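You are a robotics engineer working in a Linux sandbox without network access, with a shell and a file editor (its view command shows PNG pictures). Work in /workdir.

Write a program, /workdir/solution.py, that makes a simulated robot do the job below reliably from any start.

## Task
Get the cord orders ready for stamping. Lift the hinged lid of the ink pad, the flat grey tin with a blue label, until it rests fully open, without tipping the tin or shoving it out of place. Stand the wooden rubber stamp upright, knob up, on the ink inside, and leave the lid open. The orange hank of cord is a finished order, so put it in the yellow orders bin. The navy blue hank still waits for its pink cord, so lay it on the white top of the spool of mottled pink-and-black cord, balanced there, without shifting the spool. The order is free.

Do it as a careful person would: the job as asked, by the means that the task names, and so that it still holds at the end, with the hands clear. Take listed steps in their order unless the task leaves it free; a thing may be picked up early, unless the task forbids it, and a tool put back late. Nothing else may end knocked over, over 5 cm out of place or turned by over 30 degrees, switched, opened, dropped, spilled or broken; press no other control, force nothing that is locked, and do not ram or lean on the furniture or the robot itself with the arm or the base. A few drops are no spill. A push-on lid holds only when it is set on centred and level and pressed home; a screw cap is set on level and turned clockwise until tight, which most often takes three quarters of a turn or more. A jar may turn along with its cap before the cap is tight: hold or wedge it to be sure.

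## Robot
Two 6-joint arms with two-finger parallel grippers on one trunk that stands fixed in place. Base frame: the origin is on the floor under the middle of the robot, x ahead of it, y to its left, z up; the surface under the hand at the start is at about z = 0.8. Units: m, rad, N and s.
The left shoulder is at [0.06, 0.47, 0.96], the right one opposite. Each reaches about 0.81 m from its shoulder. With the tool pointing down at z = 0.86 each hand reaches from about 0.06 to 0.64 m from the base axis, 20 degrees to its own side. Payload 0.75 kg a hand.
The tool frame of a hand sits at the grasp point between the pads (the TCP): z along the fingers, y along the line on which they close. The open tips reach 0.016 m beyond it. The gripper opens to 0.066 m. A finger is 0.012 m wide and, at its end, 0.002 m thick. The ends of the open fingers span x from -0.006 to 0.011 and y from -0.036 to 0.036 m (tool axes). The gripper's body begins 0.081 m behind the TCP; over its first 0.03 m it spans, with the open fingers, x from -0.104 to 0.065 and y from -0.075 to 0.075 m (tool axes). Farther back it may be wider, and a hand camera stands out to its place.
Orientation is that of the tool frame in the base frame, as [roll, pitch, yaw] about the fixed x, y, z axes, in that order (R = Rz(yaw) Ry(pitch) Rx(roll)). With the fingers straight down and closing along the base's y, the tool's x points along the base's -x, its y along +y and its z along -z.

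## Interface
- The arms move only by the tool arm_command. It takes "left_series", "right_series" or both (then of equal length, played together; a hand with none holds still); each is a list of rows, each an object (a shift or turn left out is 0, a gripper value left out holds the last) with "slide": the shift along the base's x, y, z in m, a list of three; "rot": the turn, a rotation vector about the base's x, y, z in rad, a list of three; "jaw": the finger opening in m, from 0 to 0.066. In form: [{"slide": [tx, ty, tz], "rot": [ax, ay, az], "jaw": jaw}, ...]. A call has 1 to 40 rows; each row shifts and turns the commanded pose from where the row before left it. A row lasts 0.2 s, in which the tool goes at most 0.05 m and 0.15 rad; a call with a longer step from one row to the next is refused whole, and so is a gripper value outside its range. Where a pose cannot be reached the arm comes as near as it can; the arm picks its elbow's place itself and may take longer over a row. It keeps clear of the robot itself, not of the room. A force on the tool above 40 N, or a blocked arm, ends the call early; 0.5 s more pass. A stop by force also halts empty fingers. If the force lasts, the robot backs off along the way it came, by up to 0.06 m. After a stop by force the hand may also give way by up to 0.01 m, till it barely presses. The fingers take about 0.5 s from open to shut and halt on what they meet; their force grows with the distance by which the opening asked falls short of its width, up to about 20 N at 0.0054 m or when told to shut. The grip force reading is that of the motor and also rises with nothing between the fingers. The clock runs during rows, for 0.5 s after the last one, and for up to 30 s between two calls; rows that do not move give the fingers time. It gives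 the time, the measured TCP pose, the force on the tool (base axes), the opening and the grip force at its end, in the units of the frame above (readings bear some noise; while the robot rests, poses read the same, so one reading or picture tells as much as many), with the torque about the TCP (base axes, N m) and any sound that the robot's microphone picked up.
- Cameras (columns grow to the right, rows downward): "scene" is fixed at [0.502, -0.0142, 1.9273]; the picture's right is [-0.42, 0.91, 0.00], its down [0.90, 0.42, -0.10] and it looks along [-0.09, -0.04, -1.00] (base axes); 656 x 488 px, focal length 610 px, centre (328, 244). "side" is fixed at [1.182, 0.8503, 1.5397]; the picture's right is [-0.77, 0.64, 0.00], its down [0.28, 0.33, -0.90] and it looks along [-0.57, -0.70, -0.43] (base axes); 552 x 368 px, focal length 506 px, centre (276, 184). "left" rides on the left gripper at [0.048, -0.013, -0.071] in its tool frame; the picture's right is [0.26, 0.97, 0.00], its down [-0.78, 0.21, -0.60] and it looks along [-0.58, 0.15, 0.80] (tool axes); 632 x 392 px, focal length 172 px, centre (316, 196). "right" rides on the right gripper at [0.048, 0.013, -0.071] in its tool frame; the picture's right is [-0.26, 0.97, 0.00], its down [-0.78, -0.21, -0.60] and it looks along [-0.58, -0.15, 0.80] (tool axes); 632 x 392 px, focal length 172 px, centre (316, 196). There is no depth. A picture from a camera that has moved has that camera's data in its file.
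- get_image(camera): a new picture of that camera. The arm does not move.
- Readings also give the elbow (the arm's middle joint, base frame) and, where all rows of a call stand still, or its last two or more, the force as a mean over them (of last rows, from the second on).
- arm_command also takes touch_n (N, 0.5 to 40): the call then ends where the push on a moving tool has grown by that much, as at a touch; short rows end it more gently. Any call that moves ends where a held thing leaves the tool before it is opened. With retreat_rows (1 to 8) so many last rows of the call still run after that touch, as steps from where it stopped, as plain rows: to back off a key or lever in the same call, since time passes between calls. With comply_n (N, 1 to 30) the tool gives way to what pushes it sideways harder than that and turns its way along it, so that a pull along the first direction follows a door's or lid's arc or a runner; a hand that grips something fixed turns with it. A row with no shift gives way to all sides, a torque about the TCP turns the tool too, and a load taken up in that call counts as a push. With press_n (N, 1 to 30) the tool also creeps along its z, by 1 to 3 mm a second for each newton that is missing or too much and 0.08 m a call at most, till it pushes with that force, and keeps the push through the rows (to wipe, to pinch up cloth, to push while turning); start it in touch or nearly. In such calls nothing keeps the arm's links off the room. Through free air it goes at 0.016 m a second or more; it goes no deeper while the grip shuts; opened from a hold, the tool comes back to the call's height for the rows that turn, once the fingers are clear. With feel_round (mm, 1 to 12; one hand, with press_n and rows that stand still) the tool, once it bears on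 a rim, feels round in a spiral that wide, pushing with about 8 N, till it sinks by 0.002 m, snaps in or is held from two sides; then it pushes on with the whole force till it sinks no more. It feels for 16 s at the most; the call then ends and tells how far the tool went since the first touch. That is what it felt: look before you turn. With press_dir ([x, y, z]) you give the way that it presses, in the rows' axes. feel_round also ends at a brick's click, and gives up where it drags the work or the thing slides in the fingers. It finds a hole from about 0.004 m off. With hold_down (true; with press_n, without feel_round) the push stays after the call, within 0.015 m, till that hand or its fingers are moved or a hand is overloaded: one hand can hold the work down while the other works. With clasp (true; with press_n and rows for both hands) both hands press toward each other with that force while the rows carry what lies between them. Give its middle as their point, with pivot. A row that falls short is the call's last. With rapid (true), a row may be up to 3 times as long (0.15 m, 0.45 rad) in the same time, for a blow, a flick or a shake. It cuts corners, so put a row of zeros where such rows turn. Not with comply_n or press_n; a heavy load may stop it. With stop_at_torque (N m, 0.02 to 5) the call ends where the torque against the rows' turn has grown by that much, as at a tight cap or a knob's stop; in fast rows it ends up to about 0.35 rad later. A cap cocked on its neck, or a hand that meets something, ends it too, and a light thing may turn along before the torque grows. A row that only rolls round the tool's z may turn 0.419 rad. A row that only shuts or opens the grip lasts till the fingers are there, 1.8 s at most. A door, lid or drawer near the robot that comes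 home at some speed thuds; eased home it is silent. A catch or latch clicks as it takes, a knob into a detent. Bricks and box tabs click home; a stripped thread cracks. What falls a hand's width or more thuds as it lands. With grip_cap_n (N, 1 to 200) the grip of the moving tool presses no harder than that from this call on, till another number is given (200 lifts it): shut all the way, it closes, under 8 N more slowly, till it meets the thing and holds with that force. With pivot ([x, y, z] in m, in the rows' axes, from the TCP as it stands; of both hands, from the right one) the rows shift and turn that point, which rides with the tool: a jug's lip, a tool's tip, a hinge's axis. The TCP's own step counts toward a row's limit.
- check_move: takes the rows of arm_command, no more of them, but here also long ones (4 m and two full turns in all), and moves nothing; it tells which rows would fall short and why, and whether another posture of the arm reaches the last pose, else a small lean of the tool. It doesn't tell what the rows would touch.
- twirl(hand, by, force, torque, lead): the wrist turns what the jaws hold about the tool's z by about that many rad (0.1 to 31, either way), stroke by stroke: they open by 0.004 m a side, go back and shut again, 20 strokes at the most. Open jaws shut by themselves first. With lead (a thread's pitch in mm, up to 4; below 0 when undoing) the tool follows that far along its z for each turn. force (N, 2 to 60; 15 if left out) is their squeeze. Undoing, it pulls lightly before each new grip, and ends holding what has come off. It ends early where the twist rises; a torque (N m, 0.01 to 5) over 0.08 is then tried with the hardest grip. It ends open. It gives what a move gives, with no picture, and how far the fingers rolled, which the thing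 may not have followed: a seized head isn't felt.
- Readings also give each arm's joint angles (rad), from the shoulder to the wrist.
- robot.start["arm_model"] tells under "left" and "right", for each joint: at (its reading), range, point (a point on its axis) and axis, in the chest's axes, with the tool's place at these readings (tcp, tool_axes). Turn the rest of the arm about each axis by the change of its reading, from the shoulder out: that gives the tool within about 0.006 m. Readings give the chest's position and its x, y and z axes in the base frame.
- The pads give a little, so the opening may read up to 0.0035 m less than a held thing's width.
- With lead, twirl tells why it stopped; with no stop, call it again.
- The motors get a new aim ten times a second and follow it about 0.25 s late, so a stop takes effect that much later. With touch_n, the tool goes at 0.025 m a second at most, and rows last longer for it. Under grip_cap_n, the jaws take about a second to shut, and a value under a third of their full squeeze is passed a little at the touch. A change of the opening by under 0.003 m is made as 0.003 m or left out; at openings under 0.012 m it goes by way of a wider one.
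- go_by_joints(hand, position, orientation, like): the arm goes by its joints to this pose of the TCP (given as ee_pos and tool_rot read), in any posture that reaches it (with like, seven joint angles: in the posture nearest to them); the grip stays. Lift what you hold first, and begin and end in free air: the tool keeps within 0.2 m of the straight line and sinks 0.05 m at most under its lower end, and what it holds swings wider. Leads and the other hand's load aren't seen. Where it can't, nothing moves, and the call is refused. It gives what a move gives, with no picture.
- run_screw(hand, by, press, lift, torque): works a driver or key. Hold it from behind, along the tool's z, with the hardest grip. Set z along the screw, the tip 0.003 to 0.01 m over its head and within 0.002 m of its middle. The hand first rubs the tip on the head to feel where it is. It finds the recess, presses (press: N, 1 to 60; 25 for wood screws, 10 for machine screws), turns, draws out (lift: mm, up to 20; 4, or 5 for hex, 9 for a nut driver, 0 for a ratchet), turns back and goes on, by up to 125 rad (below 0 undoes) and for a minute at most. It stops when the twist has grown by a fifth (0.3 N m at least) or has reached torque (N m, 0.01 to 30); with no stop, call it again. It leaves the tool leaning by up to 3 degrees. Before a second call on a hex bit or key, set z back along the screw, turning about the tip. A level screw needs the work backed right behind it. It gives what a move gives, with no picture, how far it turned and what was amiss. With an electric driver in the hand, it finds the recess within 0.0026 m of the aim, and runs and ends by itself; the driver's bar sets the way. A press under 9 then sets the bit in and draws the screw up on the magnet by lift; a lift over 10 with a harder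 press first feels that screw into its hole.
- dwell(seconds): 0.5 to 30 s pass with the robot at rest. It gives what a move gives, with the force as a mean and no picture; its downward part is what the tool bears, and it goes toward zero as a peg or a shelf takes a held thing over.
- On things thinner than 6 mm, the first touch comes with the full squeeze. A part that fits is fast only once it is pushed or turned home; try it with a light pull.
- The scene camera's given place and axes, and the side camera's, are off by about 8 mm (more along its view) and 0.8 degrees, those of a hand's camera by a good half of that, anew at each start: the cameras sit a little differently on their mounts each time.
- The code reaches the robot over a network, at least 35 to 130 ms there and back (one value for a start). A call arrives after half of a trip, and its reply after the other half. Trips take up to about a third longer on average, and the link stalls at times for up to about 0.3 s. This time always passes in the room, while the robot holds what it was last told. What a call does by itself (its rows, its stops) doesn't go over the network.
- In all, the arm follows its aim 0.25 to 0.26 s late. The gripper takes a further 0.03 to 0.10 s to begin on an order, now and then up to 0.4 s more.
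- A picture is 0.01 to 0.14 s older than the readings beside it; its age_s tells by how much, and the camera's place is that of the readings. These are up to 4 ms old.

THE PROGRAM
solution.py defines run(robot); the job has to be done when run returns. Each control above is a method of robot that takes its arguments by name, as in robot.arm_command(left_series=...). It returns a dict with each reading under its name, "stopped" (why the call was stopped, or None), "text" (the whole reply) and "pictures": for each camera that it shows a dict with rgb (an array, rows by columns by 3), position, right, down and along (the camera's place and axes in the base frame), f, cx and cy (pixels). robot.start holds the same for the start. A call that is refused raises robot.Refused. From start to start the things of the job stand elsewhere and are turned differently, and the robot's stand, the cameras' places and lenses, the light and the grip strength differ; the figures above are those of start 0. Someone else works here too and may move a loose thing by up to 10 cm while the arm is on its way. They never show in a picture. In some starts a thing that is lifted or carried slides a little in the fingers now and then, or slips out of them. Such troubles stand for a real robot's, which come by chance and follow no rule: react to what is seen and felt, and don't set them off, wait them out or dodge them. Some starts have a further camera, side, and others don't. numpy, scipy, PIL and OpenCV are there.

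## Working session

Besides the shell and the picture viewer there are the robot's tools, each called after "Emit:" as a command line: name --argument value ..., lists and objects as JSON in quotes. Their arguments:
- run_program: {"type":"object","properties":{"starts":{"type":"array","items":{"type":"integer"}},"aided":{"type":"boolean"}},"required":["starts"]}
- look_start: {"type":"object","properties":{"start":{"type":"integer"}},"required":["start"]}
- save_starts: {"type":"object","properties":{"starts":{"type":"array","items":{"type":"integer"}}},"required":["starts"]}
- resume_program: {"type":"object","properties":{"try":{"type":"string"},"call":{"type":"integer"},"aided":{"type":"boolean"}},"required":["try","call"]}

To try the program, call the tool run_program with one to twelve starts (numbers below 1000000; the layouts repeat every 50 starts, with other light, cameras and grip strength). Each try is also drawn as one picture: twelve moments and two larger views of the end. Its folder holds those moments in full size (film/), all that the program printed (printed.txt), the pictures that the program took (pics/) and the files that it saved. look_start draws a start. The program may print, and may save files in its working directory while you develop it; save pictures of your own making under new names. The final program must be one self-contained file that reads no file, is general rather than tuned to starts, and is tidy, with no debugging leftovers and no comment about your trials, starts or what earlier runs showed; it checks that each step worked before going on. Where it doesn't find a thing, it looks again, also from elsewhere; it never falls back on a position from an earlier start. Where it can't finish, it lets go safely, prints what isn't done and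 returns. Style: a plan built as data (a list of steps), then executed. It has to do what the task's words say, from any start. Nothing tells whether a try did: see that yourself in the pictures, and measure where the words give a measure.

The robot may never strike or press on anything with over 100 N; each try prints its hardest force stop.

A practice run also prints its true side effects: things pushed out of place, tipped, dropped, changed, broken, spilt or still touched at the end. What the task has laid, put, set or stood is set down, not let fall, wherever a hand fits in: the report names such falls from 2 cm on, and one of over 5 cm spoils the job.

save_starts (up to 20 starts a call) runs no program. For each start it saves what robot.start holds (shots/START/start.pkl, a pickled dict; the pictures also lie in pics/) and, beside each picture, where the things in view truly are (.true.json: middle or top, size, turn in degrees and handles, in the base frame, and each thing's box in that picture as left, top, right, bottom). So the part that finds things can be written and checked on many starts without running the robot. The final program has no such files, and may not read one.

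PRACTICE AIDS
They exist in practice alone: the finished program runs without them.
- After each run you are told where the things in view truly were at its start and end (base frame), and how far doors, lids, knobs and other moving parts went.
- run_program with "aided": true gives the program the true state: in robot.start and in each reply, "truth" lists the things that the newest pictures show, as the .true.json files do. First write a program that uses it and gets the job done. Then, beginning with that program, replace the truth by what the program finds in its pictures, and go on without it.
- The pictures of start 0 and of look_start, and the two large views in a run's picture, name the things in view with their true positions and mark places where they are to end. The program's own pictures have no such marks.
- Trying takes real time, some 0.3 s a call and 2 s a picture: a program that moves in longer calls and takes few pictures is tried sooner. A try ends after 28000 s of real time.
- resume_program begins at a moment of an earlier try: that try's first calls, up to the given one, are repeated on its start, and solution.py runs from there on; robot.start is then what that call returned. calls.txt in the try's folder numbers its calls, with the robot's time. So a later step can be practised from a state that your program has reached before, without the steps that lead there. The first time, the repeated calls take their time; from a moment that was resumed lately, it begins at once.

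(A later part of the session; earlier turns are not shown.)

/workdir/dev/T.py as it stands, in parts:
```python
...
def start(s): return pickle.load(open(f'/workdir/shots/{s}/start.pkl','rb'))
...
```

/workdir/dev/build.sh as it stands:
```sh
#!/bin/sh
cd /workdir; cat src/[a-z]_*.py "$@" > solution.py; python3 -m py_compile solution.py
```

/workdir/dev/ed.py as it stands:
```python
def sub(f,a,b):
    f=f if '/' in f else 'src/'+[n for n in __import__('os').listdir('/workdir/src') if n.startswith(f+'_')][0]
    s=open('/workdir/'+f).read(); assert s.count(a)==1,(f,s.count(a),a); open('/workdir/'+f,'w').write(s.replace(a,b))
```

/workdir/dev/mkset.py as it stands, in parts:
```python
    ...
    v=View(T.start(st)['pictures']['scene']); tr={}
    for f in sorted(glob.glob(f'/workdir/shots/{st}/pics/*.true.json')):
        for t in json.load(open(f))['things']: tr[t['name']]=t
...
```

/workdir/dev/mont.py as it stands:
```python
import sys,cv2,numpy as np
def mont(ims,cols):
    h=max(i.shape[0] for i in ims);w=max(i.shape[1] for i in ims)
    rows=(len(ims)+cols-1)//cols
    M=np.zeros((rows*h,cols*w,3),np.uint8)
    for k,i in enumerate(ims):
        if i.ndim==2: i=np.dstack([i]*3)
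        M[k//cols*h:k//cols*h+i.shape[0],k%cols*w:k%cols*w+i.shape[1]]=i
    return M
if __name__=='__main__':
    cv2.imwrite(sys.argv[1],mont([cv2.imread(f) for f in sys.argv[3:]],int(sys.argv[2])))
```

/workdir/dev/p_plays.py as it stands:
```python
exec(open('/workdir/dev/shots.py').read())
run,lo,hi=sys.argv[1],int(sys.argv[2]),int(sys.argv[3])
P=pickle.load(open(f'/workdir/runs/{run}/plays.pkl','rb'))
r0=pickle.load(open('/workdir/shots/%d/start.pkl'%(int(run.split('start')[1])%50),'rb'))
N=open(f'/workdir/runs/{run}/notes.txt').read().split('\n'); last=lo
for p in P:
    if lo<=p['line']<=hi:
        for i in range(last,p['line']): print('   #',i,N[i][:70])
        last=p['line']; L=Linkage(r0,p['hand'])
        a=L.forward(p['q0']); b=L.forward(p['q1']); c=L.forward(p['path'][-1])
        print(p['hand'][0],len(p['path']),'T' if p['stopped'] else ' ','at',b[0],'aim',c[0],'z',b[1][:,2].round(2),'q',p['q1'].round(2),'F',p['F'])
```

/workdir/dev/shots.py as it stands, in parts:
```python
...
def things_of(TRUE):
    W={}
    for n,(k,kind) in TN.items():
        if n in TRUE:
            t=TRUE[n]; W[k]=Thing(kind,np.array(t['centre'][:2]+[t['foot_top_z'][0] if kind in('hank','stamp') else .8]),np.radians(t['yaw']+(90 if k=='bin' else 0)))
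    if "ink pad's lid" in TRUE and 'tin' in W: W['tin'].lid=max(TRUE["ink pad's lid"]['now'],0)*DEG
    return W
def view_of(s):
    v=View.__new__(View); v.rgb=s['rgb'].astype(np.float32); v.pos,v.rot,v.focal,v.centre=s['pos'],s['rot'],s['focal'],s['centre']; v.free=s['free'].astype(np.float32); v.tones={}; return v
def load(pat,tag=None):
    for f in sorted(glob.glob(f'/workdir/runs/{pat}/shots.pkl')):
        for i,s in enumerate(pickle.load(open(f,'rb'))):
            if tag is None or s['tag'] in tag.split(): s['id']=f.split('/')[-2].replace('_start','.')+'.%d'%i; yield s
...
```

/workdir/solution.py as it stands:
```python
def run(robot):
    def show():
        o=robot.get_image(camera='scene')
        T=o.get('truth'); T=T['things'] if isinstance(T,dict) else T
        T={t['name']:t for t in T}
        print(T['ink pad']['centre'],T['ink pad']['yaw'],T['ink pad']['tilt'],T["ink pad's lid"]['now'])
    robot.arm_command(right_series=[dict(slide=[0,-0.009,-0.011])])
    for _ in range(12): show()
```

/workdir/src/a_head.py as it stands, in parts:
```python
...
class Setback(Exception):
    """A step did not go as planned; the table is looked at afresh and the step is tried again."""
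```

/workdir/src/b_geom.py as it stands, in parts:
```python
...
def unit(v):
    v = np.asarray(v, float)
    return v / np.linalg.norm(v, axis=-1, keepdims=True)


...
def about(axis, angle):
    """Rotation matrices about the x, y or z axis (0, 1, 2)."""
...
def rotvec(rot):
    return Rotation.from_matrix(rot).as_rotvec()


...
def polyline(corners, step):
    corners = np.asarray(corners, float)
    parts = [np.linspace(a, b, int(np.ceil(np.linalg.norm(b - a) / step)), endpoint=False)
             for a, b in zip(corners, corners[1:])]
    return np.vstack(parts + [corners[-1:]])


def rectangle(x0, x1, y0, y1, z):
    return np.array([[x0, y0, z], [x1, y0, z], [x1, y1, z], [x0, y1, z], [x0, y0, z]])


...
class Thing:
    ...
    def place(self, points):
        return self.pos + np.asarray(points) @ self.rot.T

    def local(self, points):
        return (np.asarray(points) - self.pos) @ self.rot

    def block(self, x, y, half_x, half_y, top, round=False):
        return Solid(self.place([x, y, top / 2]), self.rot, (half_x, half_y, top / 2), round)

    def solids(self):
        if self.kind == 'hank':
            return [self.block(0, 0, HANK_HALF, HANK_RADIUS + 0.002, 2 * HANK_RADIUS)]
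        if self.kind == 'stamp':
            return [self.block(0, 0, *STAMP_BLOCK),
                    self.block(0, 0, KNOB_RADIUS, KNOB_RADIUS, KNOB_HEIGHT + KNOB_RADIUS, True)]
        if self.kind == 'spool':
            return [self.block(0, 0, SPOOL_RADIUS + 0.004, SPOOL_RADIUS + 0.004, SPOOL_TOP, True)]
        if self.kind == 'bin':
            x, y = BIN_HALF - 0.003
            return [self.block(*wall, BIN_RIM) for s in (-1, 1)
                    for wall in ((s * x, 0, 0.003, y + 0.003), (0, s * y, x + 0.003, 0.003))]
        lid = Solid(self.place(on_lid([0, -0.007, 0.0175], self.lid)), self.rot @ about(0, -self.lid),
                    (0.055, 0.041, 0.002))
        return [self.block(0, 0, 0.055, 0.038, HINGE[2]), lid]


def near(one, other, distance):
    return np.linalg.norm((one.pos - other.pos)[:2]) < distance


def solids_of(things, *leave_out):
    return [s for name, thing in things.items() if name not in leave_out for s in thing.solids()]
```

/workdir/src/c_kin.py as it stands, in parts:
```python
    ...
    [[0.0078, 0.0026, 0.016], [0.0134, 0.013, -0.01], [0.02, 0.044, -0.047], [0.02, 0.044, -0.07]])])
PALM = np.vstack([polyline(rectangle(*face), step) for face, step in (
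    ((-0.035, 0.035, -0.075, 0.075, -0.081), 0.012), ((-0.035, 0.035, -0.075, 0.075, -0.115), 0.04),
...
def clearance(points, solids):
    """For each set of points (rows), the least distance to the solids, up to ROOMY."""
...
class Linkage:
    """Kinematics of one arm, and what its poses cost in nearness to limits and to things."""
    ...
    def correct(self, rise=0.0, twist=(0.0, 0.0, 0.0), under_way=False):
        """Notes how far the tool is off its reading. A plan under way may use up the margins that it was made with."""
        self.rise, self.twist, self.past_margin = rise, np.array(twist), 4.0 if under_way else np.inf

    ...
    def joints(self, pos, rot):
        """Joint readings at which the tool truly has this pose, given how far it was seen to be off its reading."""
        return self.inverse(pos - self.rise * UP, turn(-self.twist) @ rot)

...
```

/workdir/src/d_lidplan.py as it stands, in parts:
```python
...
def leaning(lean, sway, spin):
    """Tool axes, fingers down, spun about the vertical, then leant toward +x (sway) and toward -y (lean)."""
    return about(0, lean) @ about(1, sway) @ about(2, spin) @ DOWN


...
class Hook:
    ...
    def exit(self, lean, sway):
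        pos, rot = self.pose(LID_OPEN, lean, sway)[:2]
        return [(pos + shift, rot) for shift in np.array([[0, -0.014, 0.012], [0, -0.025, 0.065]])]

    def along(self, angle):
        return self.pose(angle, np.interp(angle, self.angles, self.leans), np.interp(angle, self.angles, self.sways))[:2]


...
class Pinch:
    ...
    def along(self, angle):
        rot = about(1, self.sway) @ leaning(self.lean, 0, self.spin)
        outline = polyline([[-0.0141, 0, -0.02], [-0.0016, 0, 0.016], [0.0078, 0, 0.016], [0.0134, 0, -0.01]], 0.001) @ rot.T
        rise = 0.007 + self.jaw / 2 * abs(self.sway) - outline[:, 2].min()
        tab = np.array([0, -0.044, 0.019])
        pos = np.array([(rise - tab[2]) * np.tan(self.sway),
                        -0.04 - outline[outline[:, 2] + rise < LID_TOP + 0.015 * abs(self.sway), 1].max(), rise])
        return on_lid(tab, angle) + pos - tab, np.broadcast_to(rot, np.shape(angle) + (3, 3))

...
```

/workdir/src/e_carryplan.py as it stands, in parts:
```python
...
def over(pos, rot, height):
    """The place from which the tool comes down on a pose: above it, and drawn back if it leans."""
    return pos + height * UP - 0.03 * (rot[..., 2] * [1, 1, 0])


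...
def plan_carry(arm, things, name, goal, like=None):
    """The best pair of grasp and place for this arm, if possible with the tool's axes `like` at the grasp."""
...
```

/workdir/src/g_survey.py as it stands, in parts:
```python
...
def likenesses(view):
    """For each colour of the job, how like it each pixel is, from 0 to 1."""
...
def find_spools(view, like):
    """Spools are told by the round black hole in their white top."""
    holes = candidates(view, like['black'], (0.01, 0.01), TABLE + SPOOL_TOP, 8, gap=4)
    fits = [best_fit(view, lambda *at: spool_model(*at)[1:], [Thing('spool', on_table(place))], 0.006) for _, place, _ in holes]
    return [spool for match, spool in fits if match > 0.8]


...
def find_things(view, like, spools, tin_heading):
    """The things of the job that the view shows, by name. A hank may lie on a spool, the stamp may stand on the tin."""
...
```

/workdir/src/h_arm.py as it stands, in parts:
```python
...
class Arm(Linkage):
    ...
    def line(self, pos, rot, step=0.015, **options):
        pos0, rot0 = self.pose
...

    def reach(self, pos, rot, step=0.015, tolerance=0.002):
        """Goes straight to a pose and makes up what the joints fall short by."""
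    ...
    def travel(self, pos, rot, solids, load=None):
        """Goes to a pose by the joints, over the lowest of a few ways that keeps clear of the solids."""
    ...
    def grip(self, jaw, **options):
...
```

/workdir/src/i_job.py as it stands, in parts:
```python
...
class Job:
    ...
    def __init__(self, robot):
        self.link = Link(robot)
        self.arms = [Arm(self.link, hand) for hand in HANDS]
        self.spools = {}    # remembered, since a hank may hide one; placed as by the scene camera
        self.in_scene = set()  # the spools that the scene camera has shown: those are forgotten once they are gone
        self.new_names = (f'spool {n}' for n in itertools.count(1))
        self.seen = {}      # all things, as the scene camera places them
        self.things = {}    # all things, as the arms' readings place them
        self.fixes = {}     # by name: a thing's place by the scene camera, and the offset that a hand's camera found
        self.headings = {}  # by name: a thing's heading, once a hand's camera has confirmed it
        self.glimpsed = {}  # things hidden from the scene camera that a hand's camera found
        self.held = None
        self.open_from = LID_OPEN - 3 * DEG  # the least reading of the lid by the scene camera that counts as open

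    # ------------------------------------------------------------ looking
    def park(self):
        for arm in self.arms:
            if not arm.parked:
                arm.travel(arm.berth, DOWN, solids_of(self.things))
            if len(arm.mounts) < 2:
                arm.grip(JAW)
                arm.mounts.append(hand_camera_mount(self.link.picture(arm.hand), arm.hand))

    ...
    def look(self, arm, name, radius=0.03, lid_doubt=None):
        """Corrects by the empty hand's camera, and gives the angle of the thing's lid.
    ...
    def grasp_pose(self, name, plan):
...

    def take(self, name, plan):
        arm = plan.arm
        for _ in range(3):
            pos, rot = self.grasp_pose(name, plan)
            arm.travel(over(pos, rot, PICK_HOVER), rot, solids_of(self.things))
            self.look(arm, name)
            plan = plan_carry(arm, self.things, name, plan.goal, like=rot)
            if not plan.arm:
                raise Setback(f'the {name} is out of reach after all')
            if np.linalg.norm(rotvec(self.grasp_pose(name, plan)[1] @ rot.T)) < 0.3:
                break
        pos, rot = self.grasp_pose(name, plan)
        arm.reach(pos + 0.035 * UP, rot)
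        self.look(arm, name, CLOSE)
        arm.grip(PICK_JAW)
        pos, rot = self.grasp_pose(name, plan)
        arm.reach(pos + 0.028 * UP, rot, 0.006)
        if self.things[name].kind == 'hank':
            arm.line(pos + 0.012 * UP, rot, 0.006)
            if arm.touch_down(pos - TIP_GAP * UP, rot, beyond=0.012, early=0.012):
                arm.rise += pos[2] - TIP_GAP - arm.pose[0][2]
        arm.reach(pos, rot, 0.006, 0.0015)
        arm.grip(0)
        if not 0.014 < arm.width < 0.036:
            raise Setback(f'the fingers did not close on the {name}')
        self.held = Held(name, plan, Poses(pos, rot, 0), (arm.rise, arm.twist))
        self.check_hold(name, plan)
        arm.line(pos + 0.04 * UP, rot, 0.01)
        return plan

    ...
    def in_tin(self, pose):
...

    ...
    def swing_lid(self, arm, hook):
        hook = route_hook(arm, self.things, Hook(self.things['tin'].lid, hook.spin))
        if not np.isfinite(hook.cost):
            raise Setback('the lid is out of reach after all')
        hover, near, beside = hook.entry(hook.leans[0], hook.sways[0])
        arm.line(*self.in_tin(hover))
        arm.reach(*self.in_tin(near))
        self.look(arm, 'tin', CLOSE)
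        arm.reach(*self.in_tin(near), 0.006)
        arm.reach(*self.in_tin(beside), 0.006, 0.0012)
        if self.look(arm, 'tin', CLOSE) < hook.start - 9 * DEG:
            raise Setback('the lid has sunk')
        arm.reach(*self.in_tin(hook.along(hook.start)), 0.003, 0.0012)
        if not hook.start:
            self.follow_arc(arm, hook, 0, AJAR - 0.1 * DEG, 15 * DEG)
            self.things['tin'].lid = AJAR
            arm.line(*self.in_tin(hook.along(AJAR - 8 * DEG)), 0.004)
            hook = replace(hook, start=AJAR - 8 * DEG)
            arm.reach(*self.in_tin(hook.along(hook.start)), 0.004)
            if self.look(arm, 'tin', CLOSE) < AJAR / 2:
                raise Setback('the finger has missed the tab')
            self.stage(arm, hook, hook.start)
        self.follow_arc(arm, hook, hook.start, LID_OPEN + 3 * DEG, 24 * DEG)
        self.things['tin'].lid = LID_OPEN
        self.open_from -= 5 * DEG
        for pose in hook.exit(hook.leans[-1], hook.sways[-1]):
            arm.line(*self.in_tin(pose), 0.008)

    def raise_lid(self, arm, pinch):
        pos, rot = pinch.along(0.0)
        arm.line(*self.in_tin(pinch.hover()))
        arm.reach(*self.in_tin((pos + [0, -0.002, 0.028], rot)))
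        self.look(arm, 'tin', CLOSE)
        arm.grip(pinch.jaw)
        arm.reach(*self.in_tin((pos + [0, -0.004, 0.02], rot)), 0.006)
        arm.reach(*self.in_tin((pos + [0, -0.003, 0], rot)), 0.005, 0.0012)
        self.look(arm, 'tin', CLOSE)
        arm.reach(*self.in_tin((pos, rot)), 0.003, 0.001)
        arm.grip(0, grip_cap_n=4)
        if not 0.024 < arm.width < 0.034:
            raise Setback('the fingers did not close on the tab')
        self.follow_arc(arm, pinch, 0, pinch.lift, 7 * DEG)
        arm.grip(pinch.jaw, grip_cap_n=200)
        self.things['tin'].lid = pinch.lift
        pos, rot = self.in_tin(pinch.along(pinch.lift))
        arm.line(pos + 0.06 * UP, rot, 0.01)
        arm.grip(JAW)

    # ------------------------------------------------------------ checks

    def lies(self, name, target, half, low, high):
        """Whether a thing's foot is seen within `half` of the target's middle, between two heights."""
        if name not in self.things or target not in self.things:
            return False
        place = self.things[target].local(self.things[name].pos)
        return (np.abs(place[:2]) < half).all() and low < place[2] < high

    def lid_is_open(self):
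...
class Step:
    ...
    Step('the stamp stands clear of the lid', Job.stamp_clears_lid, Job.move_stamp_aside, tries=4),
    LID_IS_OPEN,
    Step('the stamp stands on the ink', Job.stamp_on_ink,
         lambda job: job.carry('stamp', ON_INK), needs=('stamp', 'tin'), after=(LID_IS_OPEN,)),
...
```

View /tmp/v.png

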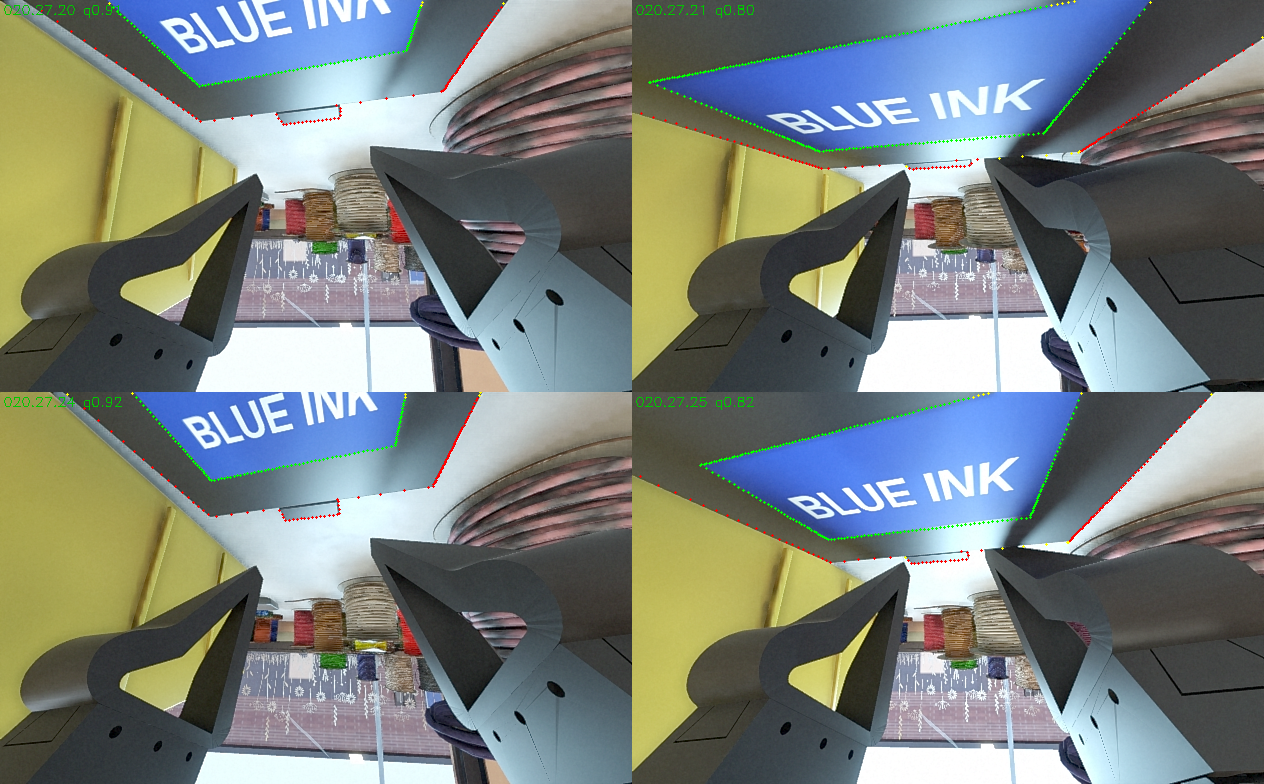

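```bash
cd /workdir; export OMP_NUM_THREADS=1 OPENBLAS_NUM_THREADS=1; python3 dev/p_plays.py 020_start23 6 16 | cut -c1-170; python3 - <<'E'
import pickle
r=pickle.load(open('/workdir/shots/23/start.pkl','rb')); print(r['arm_model']['right']['range'])
E
```

```text
r 34   at [ 0.278 -0.132  0.888] aim [ 0.278 -0.128  0.896] z [ 0.36 -0.36 -0.86] q [ 1.23  0.41  1.68 -0.5   1.33  2.15] F [-5.0, -13.9, 2.2]
   # 6   look#3 r orange [-4 -9 -2] [ 1 -1 -1  0] q0.78 n364 w0.0661
r 27   at [ 0.285 -0.117  0.898] aim [ 0.283 -0.121  0.896] z [ 0.23 -0.27 -0.94] q [ 1.15  0.4   1.61 -0.33  1.31 -1.14] F [0.5, 5.0, -4.7]
   # 7   look#4 r orange [ 2  5 -1] [-2  1 -2  0] q0.83 n372 w0.0661
r 27   at [ 0.278 -0.125  0.895] aim [ 0.28  -0.124  0.897] z [ 0.37 -0.32 -0.87] q [ 1.23  0.39  1.68 -0.49  1.31  2.13] F [5.5, 14.5, -3.0]
   # 8   look#5 r orange [-2 -6 -2] [ 1 -1 -1  0] q0.80 n376 w0.0661
r 40   at [ 0.284 -0.128  0.881] aim [ 0.291 -0.127  0.855] z [ 0.3  -0.38 -0.87] q [ 1.2   0.46  1.62 -0.45  1.36  3.06] F [-6.2, -15.7, -0.9]
r 28   at [ 0.286 -0.126  0.867] aim [ 0.291 -0.127  0.855] z [ 0.28 -0.4  -0.87] q [ 1.19  0.51  1.59 -0.43  1.36  3.06] F [-6.0, -14.8, 0.9]
r 28   at [ 0.289 -0.122  0.87 ] aim [ 0.291 -0.127  0.855] z [ 0.27 -0.39 -0.88] q [ 1.18  0.51  1.57 -0.42  1.36  3.05] F [-6.4, -14.9, -0.3]
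r 27   at [ 0.291 -0.122  0.87 ] aim [ 0.291 -0.127  0.855] z [ 0.26 -0.39 -0.88] q [ 1.17  0.51  1.56 -0.41  1.37  3.06] F [-6.9, -15.7, 1.1]
   # 9 SETBACK the right arm stays [-0.     0.005  0.015] off its aim
r 6   at [ 0.285 -0.112  0.903] aim [ 0.285 -0.113  0.914] z [ 0.25 -0.41 -0.87] q [ 1.19  0.5   1.46 -0.4   1.5   3.02] F [0.5, -2.5, -8.7]
r 37   at [ 0.251 -0.468  1.108] aim [ 0.25  -0.47   1.102] z [-0.05 -0.02 -1.  ] q [ 0.04 -0.51  1.89 -0.02  1.81  0.03] F [10.1, 1.0, 6.6]
   # 10 survey#6 t82 ti(394,23,800) st(308,136,800) or(304,-145,800) na(363,31
   # 11 == the orange hank lies in the yellow bin
r 32   at [ 0.279 -0.127  0.885] aim [ 0.28  -0.123  0.896] z [ 0.37 -0.35 -0.86] q [ 1.23  0.43  1.67 -0.5   1.32  2.15] F [-2.9, -11.2, 1.4]
   # 12   look#7 r orange [ 1 -1 -2] [-2  1 -1  0] q0.79 n388 w0.0661
r 3   at [ 0.289 -0.133  0.859] aim [ 0.29  -0.132  0.858] z [ 0.4  -0.31 -0.87] q [ 1.21  0.44  1.76 -0.54  1.17  2.22] F [-0.5, 3.1, 5.4]
   # 13   look#8 r orange [-2 -3 -2] [ 1 -1 -1  0] q0.75 n428 w0.0661
   # 14    cmd right 0.052  ->  pos [0.2897, -0.1345, 0.8569] w 0.0521 F [-2.0
r 2   at [ 0.291 -0.128  0.853] aim [ 0.292 -0.129  0.851] z [ 0.37 -0.34 -0.87] q [ 1.2   0.48  1.7  -0.52  1.22  2.15] F [-6.5, -14.6, 0.9]
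r 1   at [ 0.292 -0.128  0.851] aim [ 0.292 -0.129  0.851] z [ 0.36 -0.34 -0.87] q [ 1.2   0.49  1.69 -0.51  1.22  2.15] F [-4.9, -11.3, 1.9]
r 3   at [ 0.291 -0.13   0.834] aim [ 0.292 -0.129  0.835] z [ 0.36 -0.34 -0.87] q [ 1.2   0.52  1.71 -0.52  1.18  2.17] F [1.2, 4.2, 5.1]
   # 15    cmd right -1 {'touch_n': 3.5} -> stopped in row 6 (right hand): the
r 7 T at [ 0.292 -0.13   0.821] aim [ 0.292 -0.129  0.808] z [ 0.36 -0.35 -0.87] q [ 1.2   0.55  1.71 -0.53  1.16  2.19] F [-0.1, 1.0, 0.2]
r 1   at [ 0.292 -0.13   0.823] aim [ 0.292 -0.129  0.824] z [ 0.36 -0.35 -0.86] q [ 1.2   0.55  1.71 -0.53  1.16  2.18] F [-0.2, -2.9, -8.3]
[[-3.05433, 3.05433], [-1.81514, 1.22173], [0.0, 0.0], [0.03491, 3.10669], [-3.05433, 3.05433], [-1.8326, 2.19911], [-3.05433, 3.05433]]
```

```bash
cd /workdir; export OMP_NUM_THREADS=1 OPENBLAS_NUM_THREADS=1; cat > /tmp/p.py <<'E'
exec(open('/workdir/dev/shots.py').read())
r0=pickle.load(open('/workdir/shots/23/start.pkl','rb'))
S=list(load('020_start23')); v=view_of(S[2]); like=likenesses(v); sp=find_spools(v,like); W=find_things(v,like,sp,None); W.update({'s%d'%i:s for i,s in enumerate(sp)})
arm=Linkage(r0,'right')
def show(p): print('cost %.2f grasp %.2f put %.2f'%(p.cost,p.grasp.cost,p.put.cost),'qg',arm.joints(W['orange'].place(p.grasp.pos),W['orange'].rot@p.grasp.rot),'qp',arm.joints(p.put.pos,p.put.rot),p.put.pos)
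sh=S[3]['thing']['pos']-W['orange'].pos
for t in W.values(): t.pos=t.pos+sh
p=plan_carry(arm,W,'orange',IN_BIN); show(p)
for i in (4,5):
    sh=S[i]['thing']['pos']-W['orange'].pos
    for t in W.values(): t.pos=t.pos+sh
    arm.correct(S[i]['rise'],S[i]['twist'],True)
    p=plan_carry(arm,W,'orange',IN_BIN,like=W['orange'].rot@p.grasp.rot); show(p)
    show(plan_carry(arm,W,'orange',IN_BIN))
E
python3 /tmp/p.py
```

```text
cost 8.11 grasp 0.89 put 6.94 qg [ 1.2    0.521  1.763 -0.544  1.124  2.242] qp [ 0.539  0.932  0.762 -0.019  1.344  0.185] [ 0.572 -0.168  0.855]
cost 11.80 grasp 2.21 put 9.32 qg [ 1.135  0.493  1.752 -0.385  1.044 -1.076] qp [ 0.552  0.96   0.711 -0.011  1.45  -2.968] [ 0.557 -0.166  0.851]
cost 10.30 grasp 0.71 put 9.32 qg [ 1.135  0.493  1.752 -0.385  1.044 -1.076] qp [ 0.552  0.96   0.711 -0.011  1.45  -2.968] [ 0.557 -0.166  0.851]
cost 9.08 grasp 2.39 put 6.40 qg [ 1.201  0.502  1.788 -0.562  1.074  2.246] qp [0.533 0.917 0.79  0.012 1.303 0.145] [ 0.574 -0.164  0.855]
cost 7.58 grasp 0.89 put 6.40 qg [ 1.201  0.502  1.788 -0.562  1.074  2.246] qp [0.533 0.917 0.79  0.012 1.303 0.145] [ 0.574 -0.164  0.855]
```

```bash
cd /workdir; cp -r src /tmp/src_020; python3 - <<'E'
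import sys; sys.path.insert(0,'dev')
from ed import sub
sub('i','''        for _ in range(3):
            pos, rot = self.grasp_pose(name, plan)
            arm.travel(over(pos, rot, PICK_HOVER), rot, solids_of(self.things))
            self.look(arm, name)
            plan = plan_carry(arm, self.things, name, plan.goal, like=rot)
            if not plan.arm:
                raise Setback(f'the {name} is out of reach after all')
            if np.linalg.norm(rotvec(self.grasp_pose(name, plan)[1] @ rot.T)) < 0.3:
                break
''','''        for may_turn in (True, False):
            pos, rot = self.grasp_pose(name, plan)
            arm.travel(over(pos, rot, PICK_HOVER), rot, solids_of(self.things))
            self.look(arm, name)
            better = plan_carry(arm, self.things, name, plan.goal, like=rot)
            if not better.arm:
                raise Setback(f'the {name} is out of reach after all')
            alike = np.linalg.norm(rotvec(self.grasp_pose(name, better)[1] @ rot.T)) < 0.3
            plan = better if alike or may_turn else plan
            if alike:
                break
''')
sub('h','''        pos, rot = self.pose
        if pos[2] < 0.98:
            self.line(pos + 0.045 * unit(UP - rot[:, 2]), rot, 0.008)
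''','''        pos, rot = self.pose
        if pos[2] < 0.98:
            pos = pos + 0.045 * unit(UP - rot[:, 2])
            self.line(pos, rot, 0.008)
            self.line(pos + 0.035 * UP, rot)
''')
sub('a','''HINGE = ''','''TIN_HALF = np.array([0.055, 0.038])
HINGE = ''')
sub('b','''self.block(0, 0, 0.055, 0.038, HINGE[2])''','''self.block(0, 0, *TIN_HALF, HINGE[2])''')
sub('c','''PALM = np''','''FINGER_SIDE = polyline([[-0.0141, 0, -0.02], [-0.0016, 0, 0.016], [0.0078, 0, 0.016], [0.0134, 0, -0.01]], 0.001)
PALM = np''')
sub('d','''polyline([[-0.0141, 0, -0.02], [-0.0016, 0, 0.016], [0.0078, 0, 0.016], [0.0134, 0, -0.01]], 0.001) @ rot.T''','''FINGER_SIDE @ rot.T''')
s=open('src/d_lidplan.py').read().rstrip('\n')+'''


def plan_push(arms, things, place):
    """The cost, the arm and the tool's places and axes in the tin's frame to slide it toward a place along an axis."""
    tin, others = things['tin'], solids_of(things, 'tin')
    gap, choices = tin.local(place), []
    for axis in np.flatnonzero(np.abs(gap[:2]) > 0.018):
        ahead, length = np.sign(gap[axis]) * np.eye(3)[axis], abs(gap[axis])
        slid = replace(tin, pos=tin.place(length * ahead))
        blocked = clearance(slid.place(polyline(rectangle(*np.outer(TIN_HALF, [-1, 1]).ravel(), 0.01), 0.01)), others) < 0
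        for arm, lean, spin in itertools.product(arms, np.arange(-45, 46, 7.5) * DEG, (-90 * DEG, 90 * DEG)):
            rot = about(2, np.arctan2(-ahead[0], ahead[1])) @ leaning(lean, 0, spin)
            outline = FINGER_SIDE @ rot.T
            rise = 0.006 - outline[:, 2].min()
            touch = rise * UP - (TIN_HALF[axis] + (outline[outline[:, 2] + rise < LID_TOP] @ ahead).max()) * ahead
            stops = (touch + np.outer([-0.012, -0.012, -0.012, length, length - 0.012, length - 0.012], ahead)
                     + np.outer([0.07, 0.028, 0, 0, 0, 0.07], UP))
            cost = sum(arm.cost(tin.place(part), np.stack([tin.rot @ rot] * 3), others + moved.solids()[1:] * (tin.lid > 0),
                                PICK_JAW, handled=moved.solids()).sum() for part, moved in ((stops[:3], tin), (stops[3:], slid)))
            choices.append((np.inf if blocked else cost + abs(lean), arm, stops, rot))
    return min(choices, key=lambda choice: choice[0])


'''
open('src/d_lidplan.py','w').write(s)
sub('i','''        self.held = None
        self.open_from''','''        self.held = None
        self.tin_home = None  # where the tin stood, by the scene camera, from a touch until it is seen to be there still
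        self.open_from''')
sub('i','''        for arm in self.arms:
            arm.correct()

''','''        if self.tin_home and 'tin' in found and near(found['tin'], self.tin_home, 0.03):
            self.tin_home = None
        for arm in self.arms:
            arm.correct()

''')
sub('i','''        arm.reach(*self.in_tin(hook.along(hook.start)), 0.003, 0.0012)
''','''        self.tin_home = self.tin_home or self.seen.get('tin')
        arm.reach(*self.in_tin(hook.along(hook.start)), 0.003, 0.0012)
''')
sub('i','''        arm.reach(*self.in_tin((pos, rot)), 0.003, 0.001)
''','''        self.tin_home = self.tin_home or self.seen.get('tin')
        arm.reach(*self.in_tin((pos, rot)), 0.003, 0.001)
''')
sub('i','''    # ------------------------------------------------------------ checks
''','''    def slide_tin_back(self):
        """Pushes the tin back to where it stood, if it has moved while the fingers were at its lid."""
        home = self.things['tin'].pos + self.tin_home.pos - self.seen['tin'].pos
        cost, arm, stops, rot = plan_push(self.arms, self.things, home)
        if not np.isfinite(cost):
            raise Setback('no way to slide the tin back was found')
        hover, low, behind, *onward = stops
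        arm.travel(*self.in_tin((hover, rot)), solids_of(self.things))
        self.look(arm, 'tin', lid_doubt=0.3)
        arm.reach(*self.in_tin((low, rot)))
        self.look(arm, 'tin', CLOSE, lid_doubt=0.3)
        arm.grip(PICK_JAW)
        arm.reach(*self.in_tin((behind, rot)), 0.006)
        for pos in onward:
            arm.line(*self.in_tin((pos, rot)), 0.006)
        self.things['tin'].pos = self.things['tin'].place(onward[0] - behind)
        arm.grip(JAW)

    # ------------------------------------------------------------ checks
''')
sub('i','''    LID_IS_OPEN,
''','''    Step('the ink pad is in its place', lambda job: not job.tin_home, Job.slide_tin_back, needs=('tin',), tries=4),
    LID_IS_OPEN,
''')
E
cat > dev/x_res.py <<'E'


_init=Job.__init__
def init(self,robot):
    for h in HANDS:
        robot.start['pictures'][h]=robot.get_image(camera=h)['pictures'][h]
    if 'arm_model' not in robot.start: robot.start['arm_model']=ARM_MODEL
    _init(self,robot); self.tin_home=Thing('tin',np.array([.413,.069,.8]))
Job.__init__=init
del PLAN[:3]
E
python3 - <<'E'
import pickle
r=pickle.load(open('/workdir/shots/22/start.pkl','rb'))
open('/workdir/dev/x_res.py','a').write('ARM_MODEL=%r\n'%r['arm_model'])
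E
sh dev/build.sh dev/x_log.py dev/x_res.py; cat src/g_survey.py | sed -n 1,400p | grep -n "def \|SHUT"
```

```text
7:def colours(view):
18:def likenesses(view):
38:def candidates(view, likeness, half, height, count, gap=2):
64:def best_fit(view, model, guesses, radius, keep=3):
66:    def worth(found):
69:        return found[0] * (1 + 0.35 * ramp(angle, 75 * DEG, LID_OPEN) + 0.02 * (angle < SHUT))
82:    return match, replace(fit.thing, pos=pos, yaw=fit.thing.yaw - state[5], lid=state[6] if state[6] > SHUT else 0.0)
85:def best_of(finds):
89:def on_table(place):
93:def find_tin(view, like, heading=None):
104:def find_bin(view, like):
110:def find_hank(view, like, name, foot=TABLE):
118:def find_stamp(view, like, foot=TABLE):
120:    def guesses(place, fall):
133:def find_spools(view, like):
140:def seen_on(view, thing, support, height, half):
146:def find_things(view, like, spools, tin_heading):
162:def pinkness(view, spool):
```

Emit:
resume_program --try "020_start22" --call 103

```text
start 22: the program crashed; ended at 198 s after 7 calls; force stops 0; side effects: ink pad was pushed out of place; picture: runs/026_start22/film.png
truly, at the start (base frame, m): ink pad's lid middle [0.413, 0.053, 0.818], turned to -0.0 degrees (shut 0.0, open 130.0); rubber stamp middle [0.292, 0.19, 0.839], turned -55.0 degrees; ink pad middle [0.413, 0.058, 0.808], turned -2.0 degrees; orange hank of cord middle [0.279, -0.05, 0.815], turned -35.0 degrees; order bin middle [0.528, -0.202, 0.862], turned -89.0 degrees; navy blue hank of cord middle [0.312, 0.384, 0.815], turned -135.0 degrees; pink camouflage cord spool middle [0.568, 0.061, 0.859], turned 14.0 degrees; white cord spool middle [0.597, 0.266, 0.856], turned -90.0 degrees; pink camouflage cord end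 middle [0.577, 0.116, 0.804]
truly, at the end (base frame, m): ink pad's lid middle [0.408, 0.143, 0.833], turned to 21.2 degrees (shut 0.0, open 130.0); rubber stamp middle [0.292, 0.19, 0.839], turned -55.0 degrees; ink pad middle [0.408, 0.145, 0.808], turned 3.0 degrees; orange hank of cord middle [0.523, -0.206, 0.819], turned 2.0 degrees; order bin middle [0.53, -0.201, 0.863], turned -89.0 degrees; navy blue hank of cord middle [0.571, 0.061, 0.93], turned -50.0 degrees; pink camouflage cord spool middle [0.569, 0.06, 0.859], turned 14.0 degrees; scale's gram and metre key middle [0.563, -0.441, 0.838], slid to -0.0 (shut 0.0, open 0.004); scale's ZERO key middle [0.563, -0.413, 0.838], slid to -0.0 (shut 0.0, open 0.004); scale's ON key middle [0.563, -0.385, 0.838], slid to -0.0 (shut 0.0, open 0.004)
truly, parts that move: ink pad's lid turns from 0 (shut) to 130 (open) degrees: -0 at the start, -0 to 26.9 on the way, 21.2 at the end; scale's ON key slides from 0 (shut) to 4 (open) mm: -0 at the start, -0 to -0 on the way, -0 at the end; scale's gram and metre key slides from 0 (shut) to 4 (open) mm: -0 at the start, -0 to -0 on the way, -0 at the end; scale's ZERO key slides from 0 (shut) to 4 (open) mm: -0 at the start, -0 to -0 on the way, -0 at the end
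Traceback (most recent call last):
  File "solution.py", line 1733, in run
    try: _run(robot)
         ~~~~^^^^^^^
  File "solution.py", line 1652, in run
    if not (attempt(step.act, job) if set(step.needs) <= set(job.things) else attempt(job.search, step.needs)):
            ~~~~~~~^^^^^^^^^^^^^^^
  File "solution.py", line 1724, in attempt
    try: action(*a)
         ~~~~~~^^^^
  File "solution.py", line 1729, in _act
    def _act(job,f=_s.act,aim=_s.aim): note('==',aim); f(job)
                                                       ~^^^^^
  File "solution.py", line 1562, in slide_tin_back
    cost, arm, stops, rot = plan_push(self.arms, self.things, home)
                            ~~~~~~~~~^^^^^^^^^^^^^^^^^^^^^^^^^^^^^^
  File "solution.py", line 464, in plan_push
    cost = sum(arm.cost(tin.place(part), np.stack([tin.rot @ rot] * 3), others + moved.solids()[1:] * (tin.lid > 0),
  File "solution.py", line 464, in <genexpr>
    cost = sum(arm.cost(tin.place(part), np.stack([tin.rot @ rot] * 3), others + moved.solids()[1:] * (tin.lid > 0),
                                                                                 ~~~~~~~~~~~~~~~~~~~^~~~~~~~~~~~~~~
TypeError: can't multiply sequence by non-int of type 'numpy.bool'
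```

```bash
cd /workdir; export OMP_NUM_THREADS=1 OPENBLAS_NUM_THREADS=1; python3 - <<'E'
import sys,re; sys.path.insert(0,'dev')
s=open('src/d_lidplan.py').read()
s=s[:s.index('def plan_push')]+'''def plan_push(arms, things, place):
    """The cost, the arm, and the tool's places and axes in the tin's frame, to slide it toward a place along an axis."""
    tin, others = things['tin'], solids_of(things, 'tin')
    rim = polyline(rectangle(*np.outer(TIN_HALF, [-1, 1]).ravel(), 0.01), 0.01)
    gap, choices = tin.local(place), [(np.inf, None, None, None)]
    for axis in np.flatnonzero(np.abs(gap[:2]) > 0.018):
        ahead, length = np.sign(gap[axis]) * np.eye(3)[axis], abs(gap[axis])
        slid = replace(tin, pos=tin.place(length * ahead))
        if clearance(slid.place(rim), others) < 0:
            continue
        for arm, lean, spin in itertools.product(arms, np.arange(-45, 46, 7.5) * DEG, (-90 * DEG, 90 * DEG)):
            rot = about(2, np.arctan2(-ahead[0], ahead[1])) @ leaning(lean, 0, spin)
            outline = FINGER_SIDE @ rot.T
            rise = 0.006 - outline[:, 2].min()
            touch = rise * UP - (TIN_HALF[axis] + (outline[outline[:, 2] + rise < LID_TOP] @ ahead).max()) * ahead
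            behind = touch - 0.012 * ahead
            stops = np.array([behind + 0.07 * UP, behind + 0.028 * UP, behind, touch, behind, behind + 0.07 * UP])
            stops[3:] += length * ahead
            cost = sum(arm.cost(tin.place(part), np.stack([tin.rot @ rot] * 3), others, PICK_JAW, handled=then.solids()).sum()
                       for part, then in ((stops[:3], tin), (stops[3:], slid)))
            choices.append((cost + abs(lean), arm, stops, rot))
    return min(choices, key=lambda choice: choice[0])


'''
open('src/d_lidplan.py','w').write(s)
E
cat > dev/t_push.py <<'E'
exec(open('/workdir/dev/shots.py').read())
import json
rng=np.random.default_rng(0); n=ok=0
for st in range(35):
    r=pickle.load(open(f'/workdir/shots/{st}/start.pkl','rb')); arms=[Linkage(r,h) for h in HANDS]
    TR={}
    for f in glob.glob(f'/workdir/shots/{st}/pics/*.true.json'):
        T=json.load(open(f)); TR.update({t['name']:t for t in (T['things'] if isinstance(T,dict) else T)})
    W=things_of(TR); W.pop('orange',0); W.pop('navy',0); out=''
    if 'tin' not in W: continue
    for k in range(4):
        home=W['tin'].pos; a=W['tin'].yaw+np.pi/2+rng.normal()*.8
        V={**W,'tin':replace(W['tin'],pos=home+.085*np.array([np.cos(a),np.sin(a),0]),lid=22*DEG)}
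        if clearance(V['tin'].place(polyline(rectangle(-.055,.055,-.038,.038,.01),.01)),solids_of(V,'tin'))<.01 or V['tin'].pos[0]<.26: continue
        for _ in range(3):
            if np.linalg.norm(V['tin'].pos-home)<.03: break
            c,arm,stops,rot=plan_push(arms,V,home); out+=' %.1f'%c
            if not np.isfinite(c): break
            V['tin']=replace(V['tin'],pos=V['tin'].place(stops[4]-stops[2]))
        n+=1; ok+=np.linalg.norm(V['tin'].pos-home)<.045; out+=' |'
    print(st,out,end='  ')
print(ok,n)
E
python3 dev/t_push.py; sed -i 's/self.things\[.tin.\].place(onward\[0\] - behind)/self.things['"'tin'"'].place(onward[1] - behind)/' src/i_job.py; sh dev/build.sh dev/x_log.py dev/x_res.py
```

```text
0  0.0 | 0.4 | 0.0 0.2 | 0.0 |  1  3.3 0.2 | 0.1 | 0.0 0.2 | 0.2 0.2 |  2   3   4  inf |  5  0.5 | 0.0 0.2 | inf |  6   7  0.2 0.3 | 0.1 | 0.2 0.2 | 0.8 |  8  0.0 | 0.0 1.5 | 0.0 | 0.0 |  9  0.0 0.2 | 0.0 0.2 |  10  0.4 inf | 0.5 inf | 0.3 10.6 |  11  1.1 | 0.2 1.3 |  12  3.9 | 6.0 1.7 | 1.4 6.6 | 0.3 0.2 |  13  0.0 | 0.0 0.2 | 0.0 inf | 0.0 |  14  0.0 | 0.0 0.2 | inf |  15  0.2 |  16  6.1 0.9 | inf |  17  0.0 2.4 | 0.0 | 0.0 2.6 |  18  0.0 6.7 | 0.0 0.2 | 2.1 |  19  0.0 0.4 | 0.3 inf | 0.1 | inf |  20  inf |  21  0.2 5.1 | 0.0 0.2 | 0.0 0.2 | 0.0 0.2 |  22  0.2 | 0.5 | 0.6 |  23  0.7 | 0.1 | 0.0 inf |  24  1.8 inf | 0.2 5.1 | 0.2 3.9 |  25  3.0 0.0 | 5.3 0.0 | 0.0 | 0.0 1.7 |  26  0.2 0.2 | 1.7 0.2 |  27  0.2 inf | inf |  28  inf | 0.1 0.2 |  29  inf | inf |  30  inf | inf | 5.8 6.9 |  31  0.0 | 4.9 0.4 | 2.2 0.0 |  32  0.0 0.2 | 0.0 0.2 | 0.0 0.2 |  33   34  0.0 0.2 | 0.0 0.2 | 3.6 10.4 | 0.0 0.2 |  71 90
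```

Emit:
resume_program --try "020_start22" --call 103

```text
start 22: the program ran to its end; ended at 340 s after 79 calls; force stops 0; side effects: none; picture: runs/027_start22/film.png
truly, at the start (base frame, m): ink pad's lid middle [0.413, 0.053, 0.818], turned to -0.0 degrees (shut 0.0, open 130.0); rubber stamp middle [0.292, 0.19, 0.839], turned -55.0 degrees; ink pad middle [0.413, 0.058, 0.808], turned -2.0 degrees; orange hank of cord middle [0.279, -0.05, 0.815], turned -35.0 degrees; order bin middle [0.528, -0.202, 0.862], turned -89.0 degrees; navy blue hank of cord middle [0.312, 0.384, 0.815], turned -135.0 degrees; pink camouflage cord spool middle [0.568, 0.061, 0.859], turned 14.0 degrees; white cord spool middle [0.597, 0.266, 0.856], turned -90.0 degrees; pink camouflage cord end middle [0.577, 0.116, 0.804]
truly, at the end (base frame, m): ink pad's lid middle [0.41, 0.123, 0.849], turned to 130.0 degrees (shut 0.0, open 130.0); rubber stamp middle [0.412, 0.057, 0.853], turned 2.0 degrees; ink pad middle [0.413, 0.06, 0.808], turned 3.0 degrees; orange hank of cord middle [0.523, -0.206, 0.819], turned 2.0 degrees; order bin middle [0.53, -0.201, 0.863], turned -89.0 degrees; navy blue hank of cord middle [0.571, 0.061, 0.93], turned -50.0 degrees; pink camouflage cord spool middle [0.569, 0.06, 0.859], turned 14.0 degrees; scale's gram and metre key middle [0.563, -0.441, 0.838], slid to -0.0 (shut 0.0, open 0.004); scale's ZERO key middle [0.563, -0.413, 0.838], slid to -0.0 (shut 0.0, open 0.004); scale's ON key middle [0.563, -0.385, 0.838], slid to -0.0 (shut 0.0, open 0.004)
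truly, parts that move: ink pad's lid turns from 0 (shut) to 130 (open) degrees: -0 at the start, -0 to 130 on the way, 130 at the end; scale's gram and metre key slides from 0 (shut) to 4 (open) mm: -0 at the start, -0 to -0 on the way, -0 at the end; scale's ZERO key slides from 0 (shut) to 4 (open) mm: -0 at the start, -0 to -0 on the way, -0 at the end; scale's ON key slides from 0 (shut) to 4 (open) mm: -0 at the start, -0 to -0 on the way, -0 at the end
Setback: the tin may have been moved
All done.
```

```bash
cd /workdir; sh dev/build.sh dev/x_log.py
```

```text
(no output)
```

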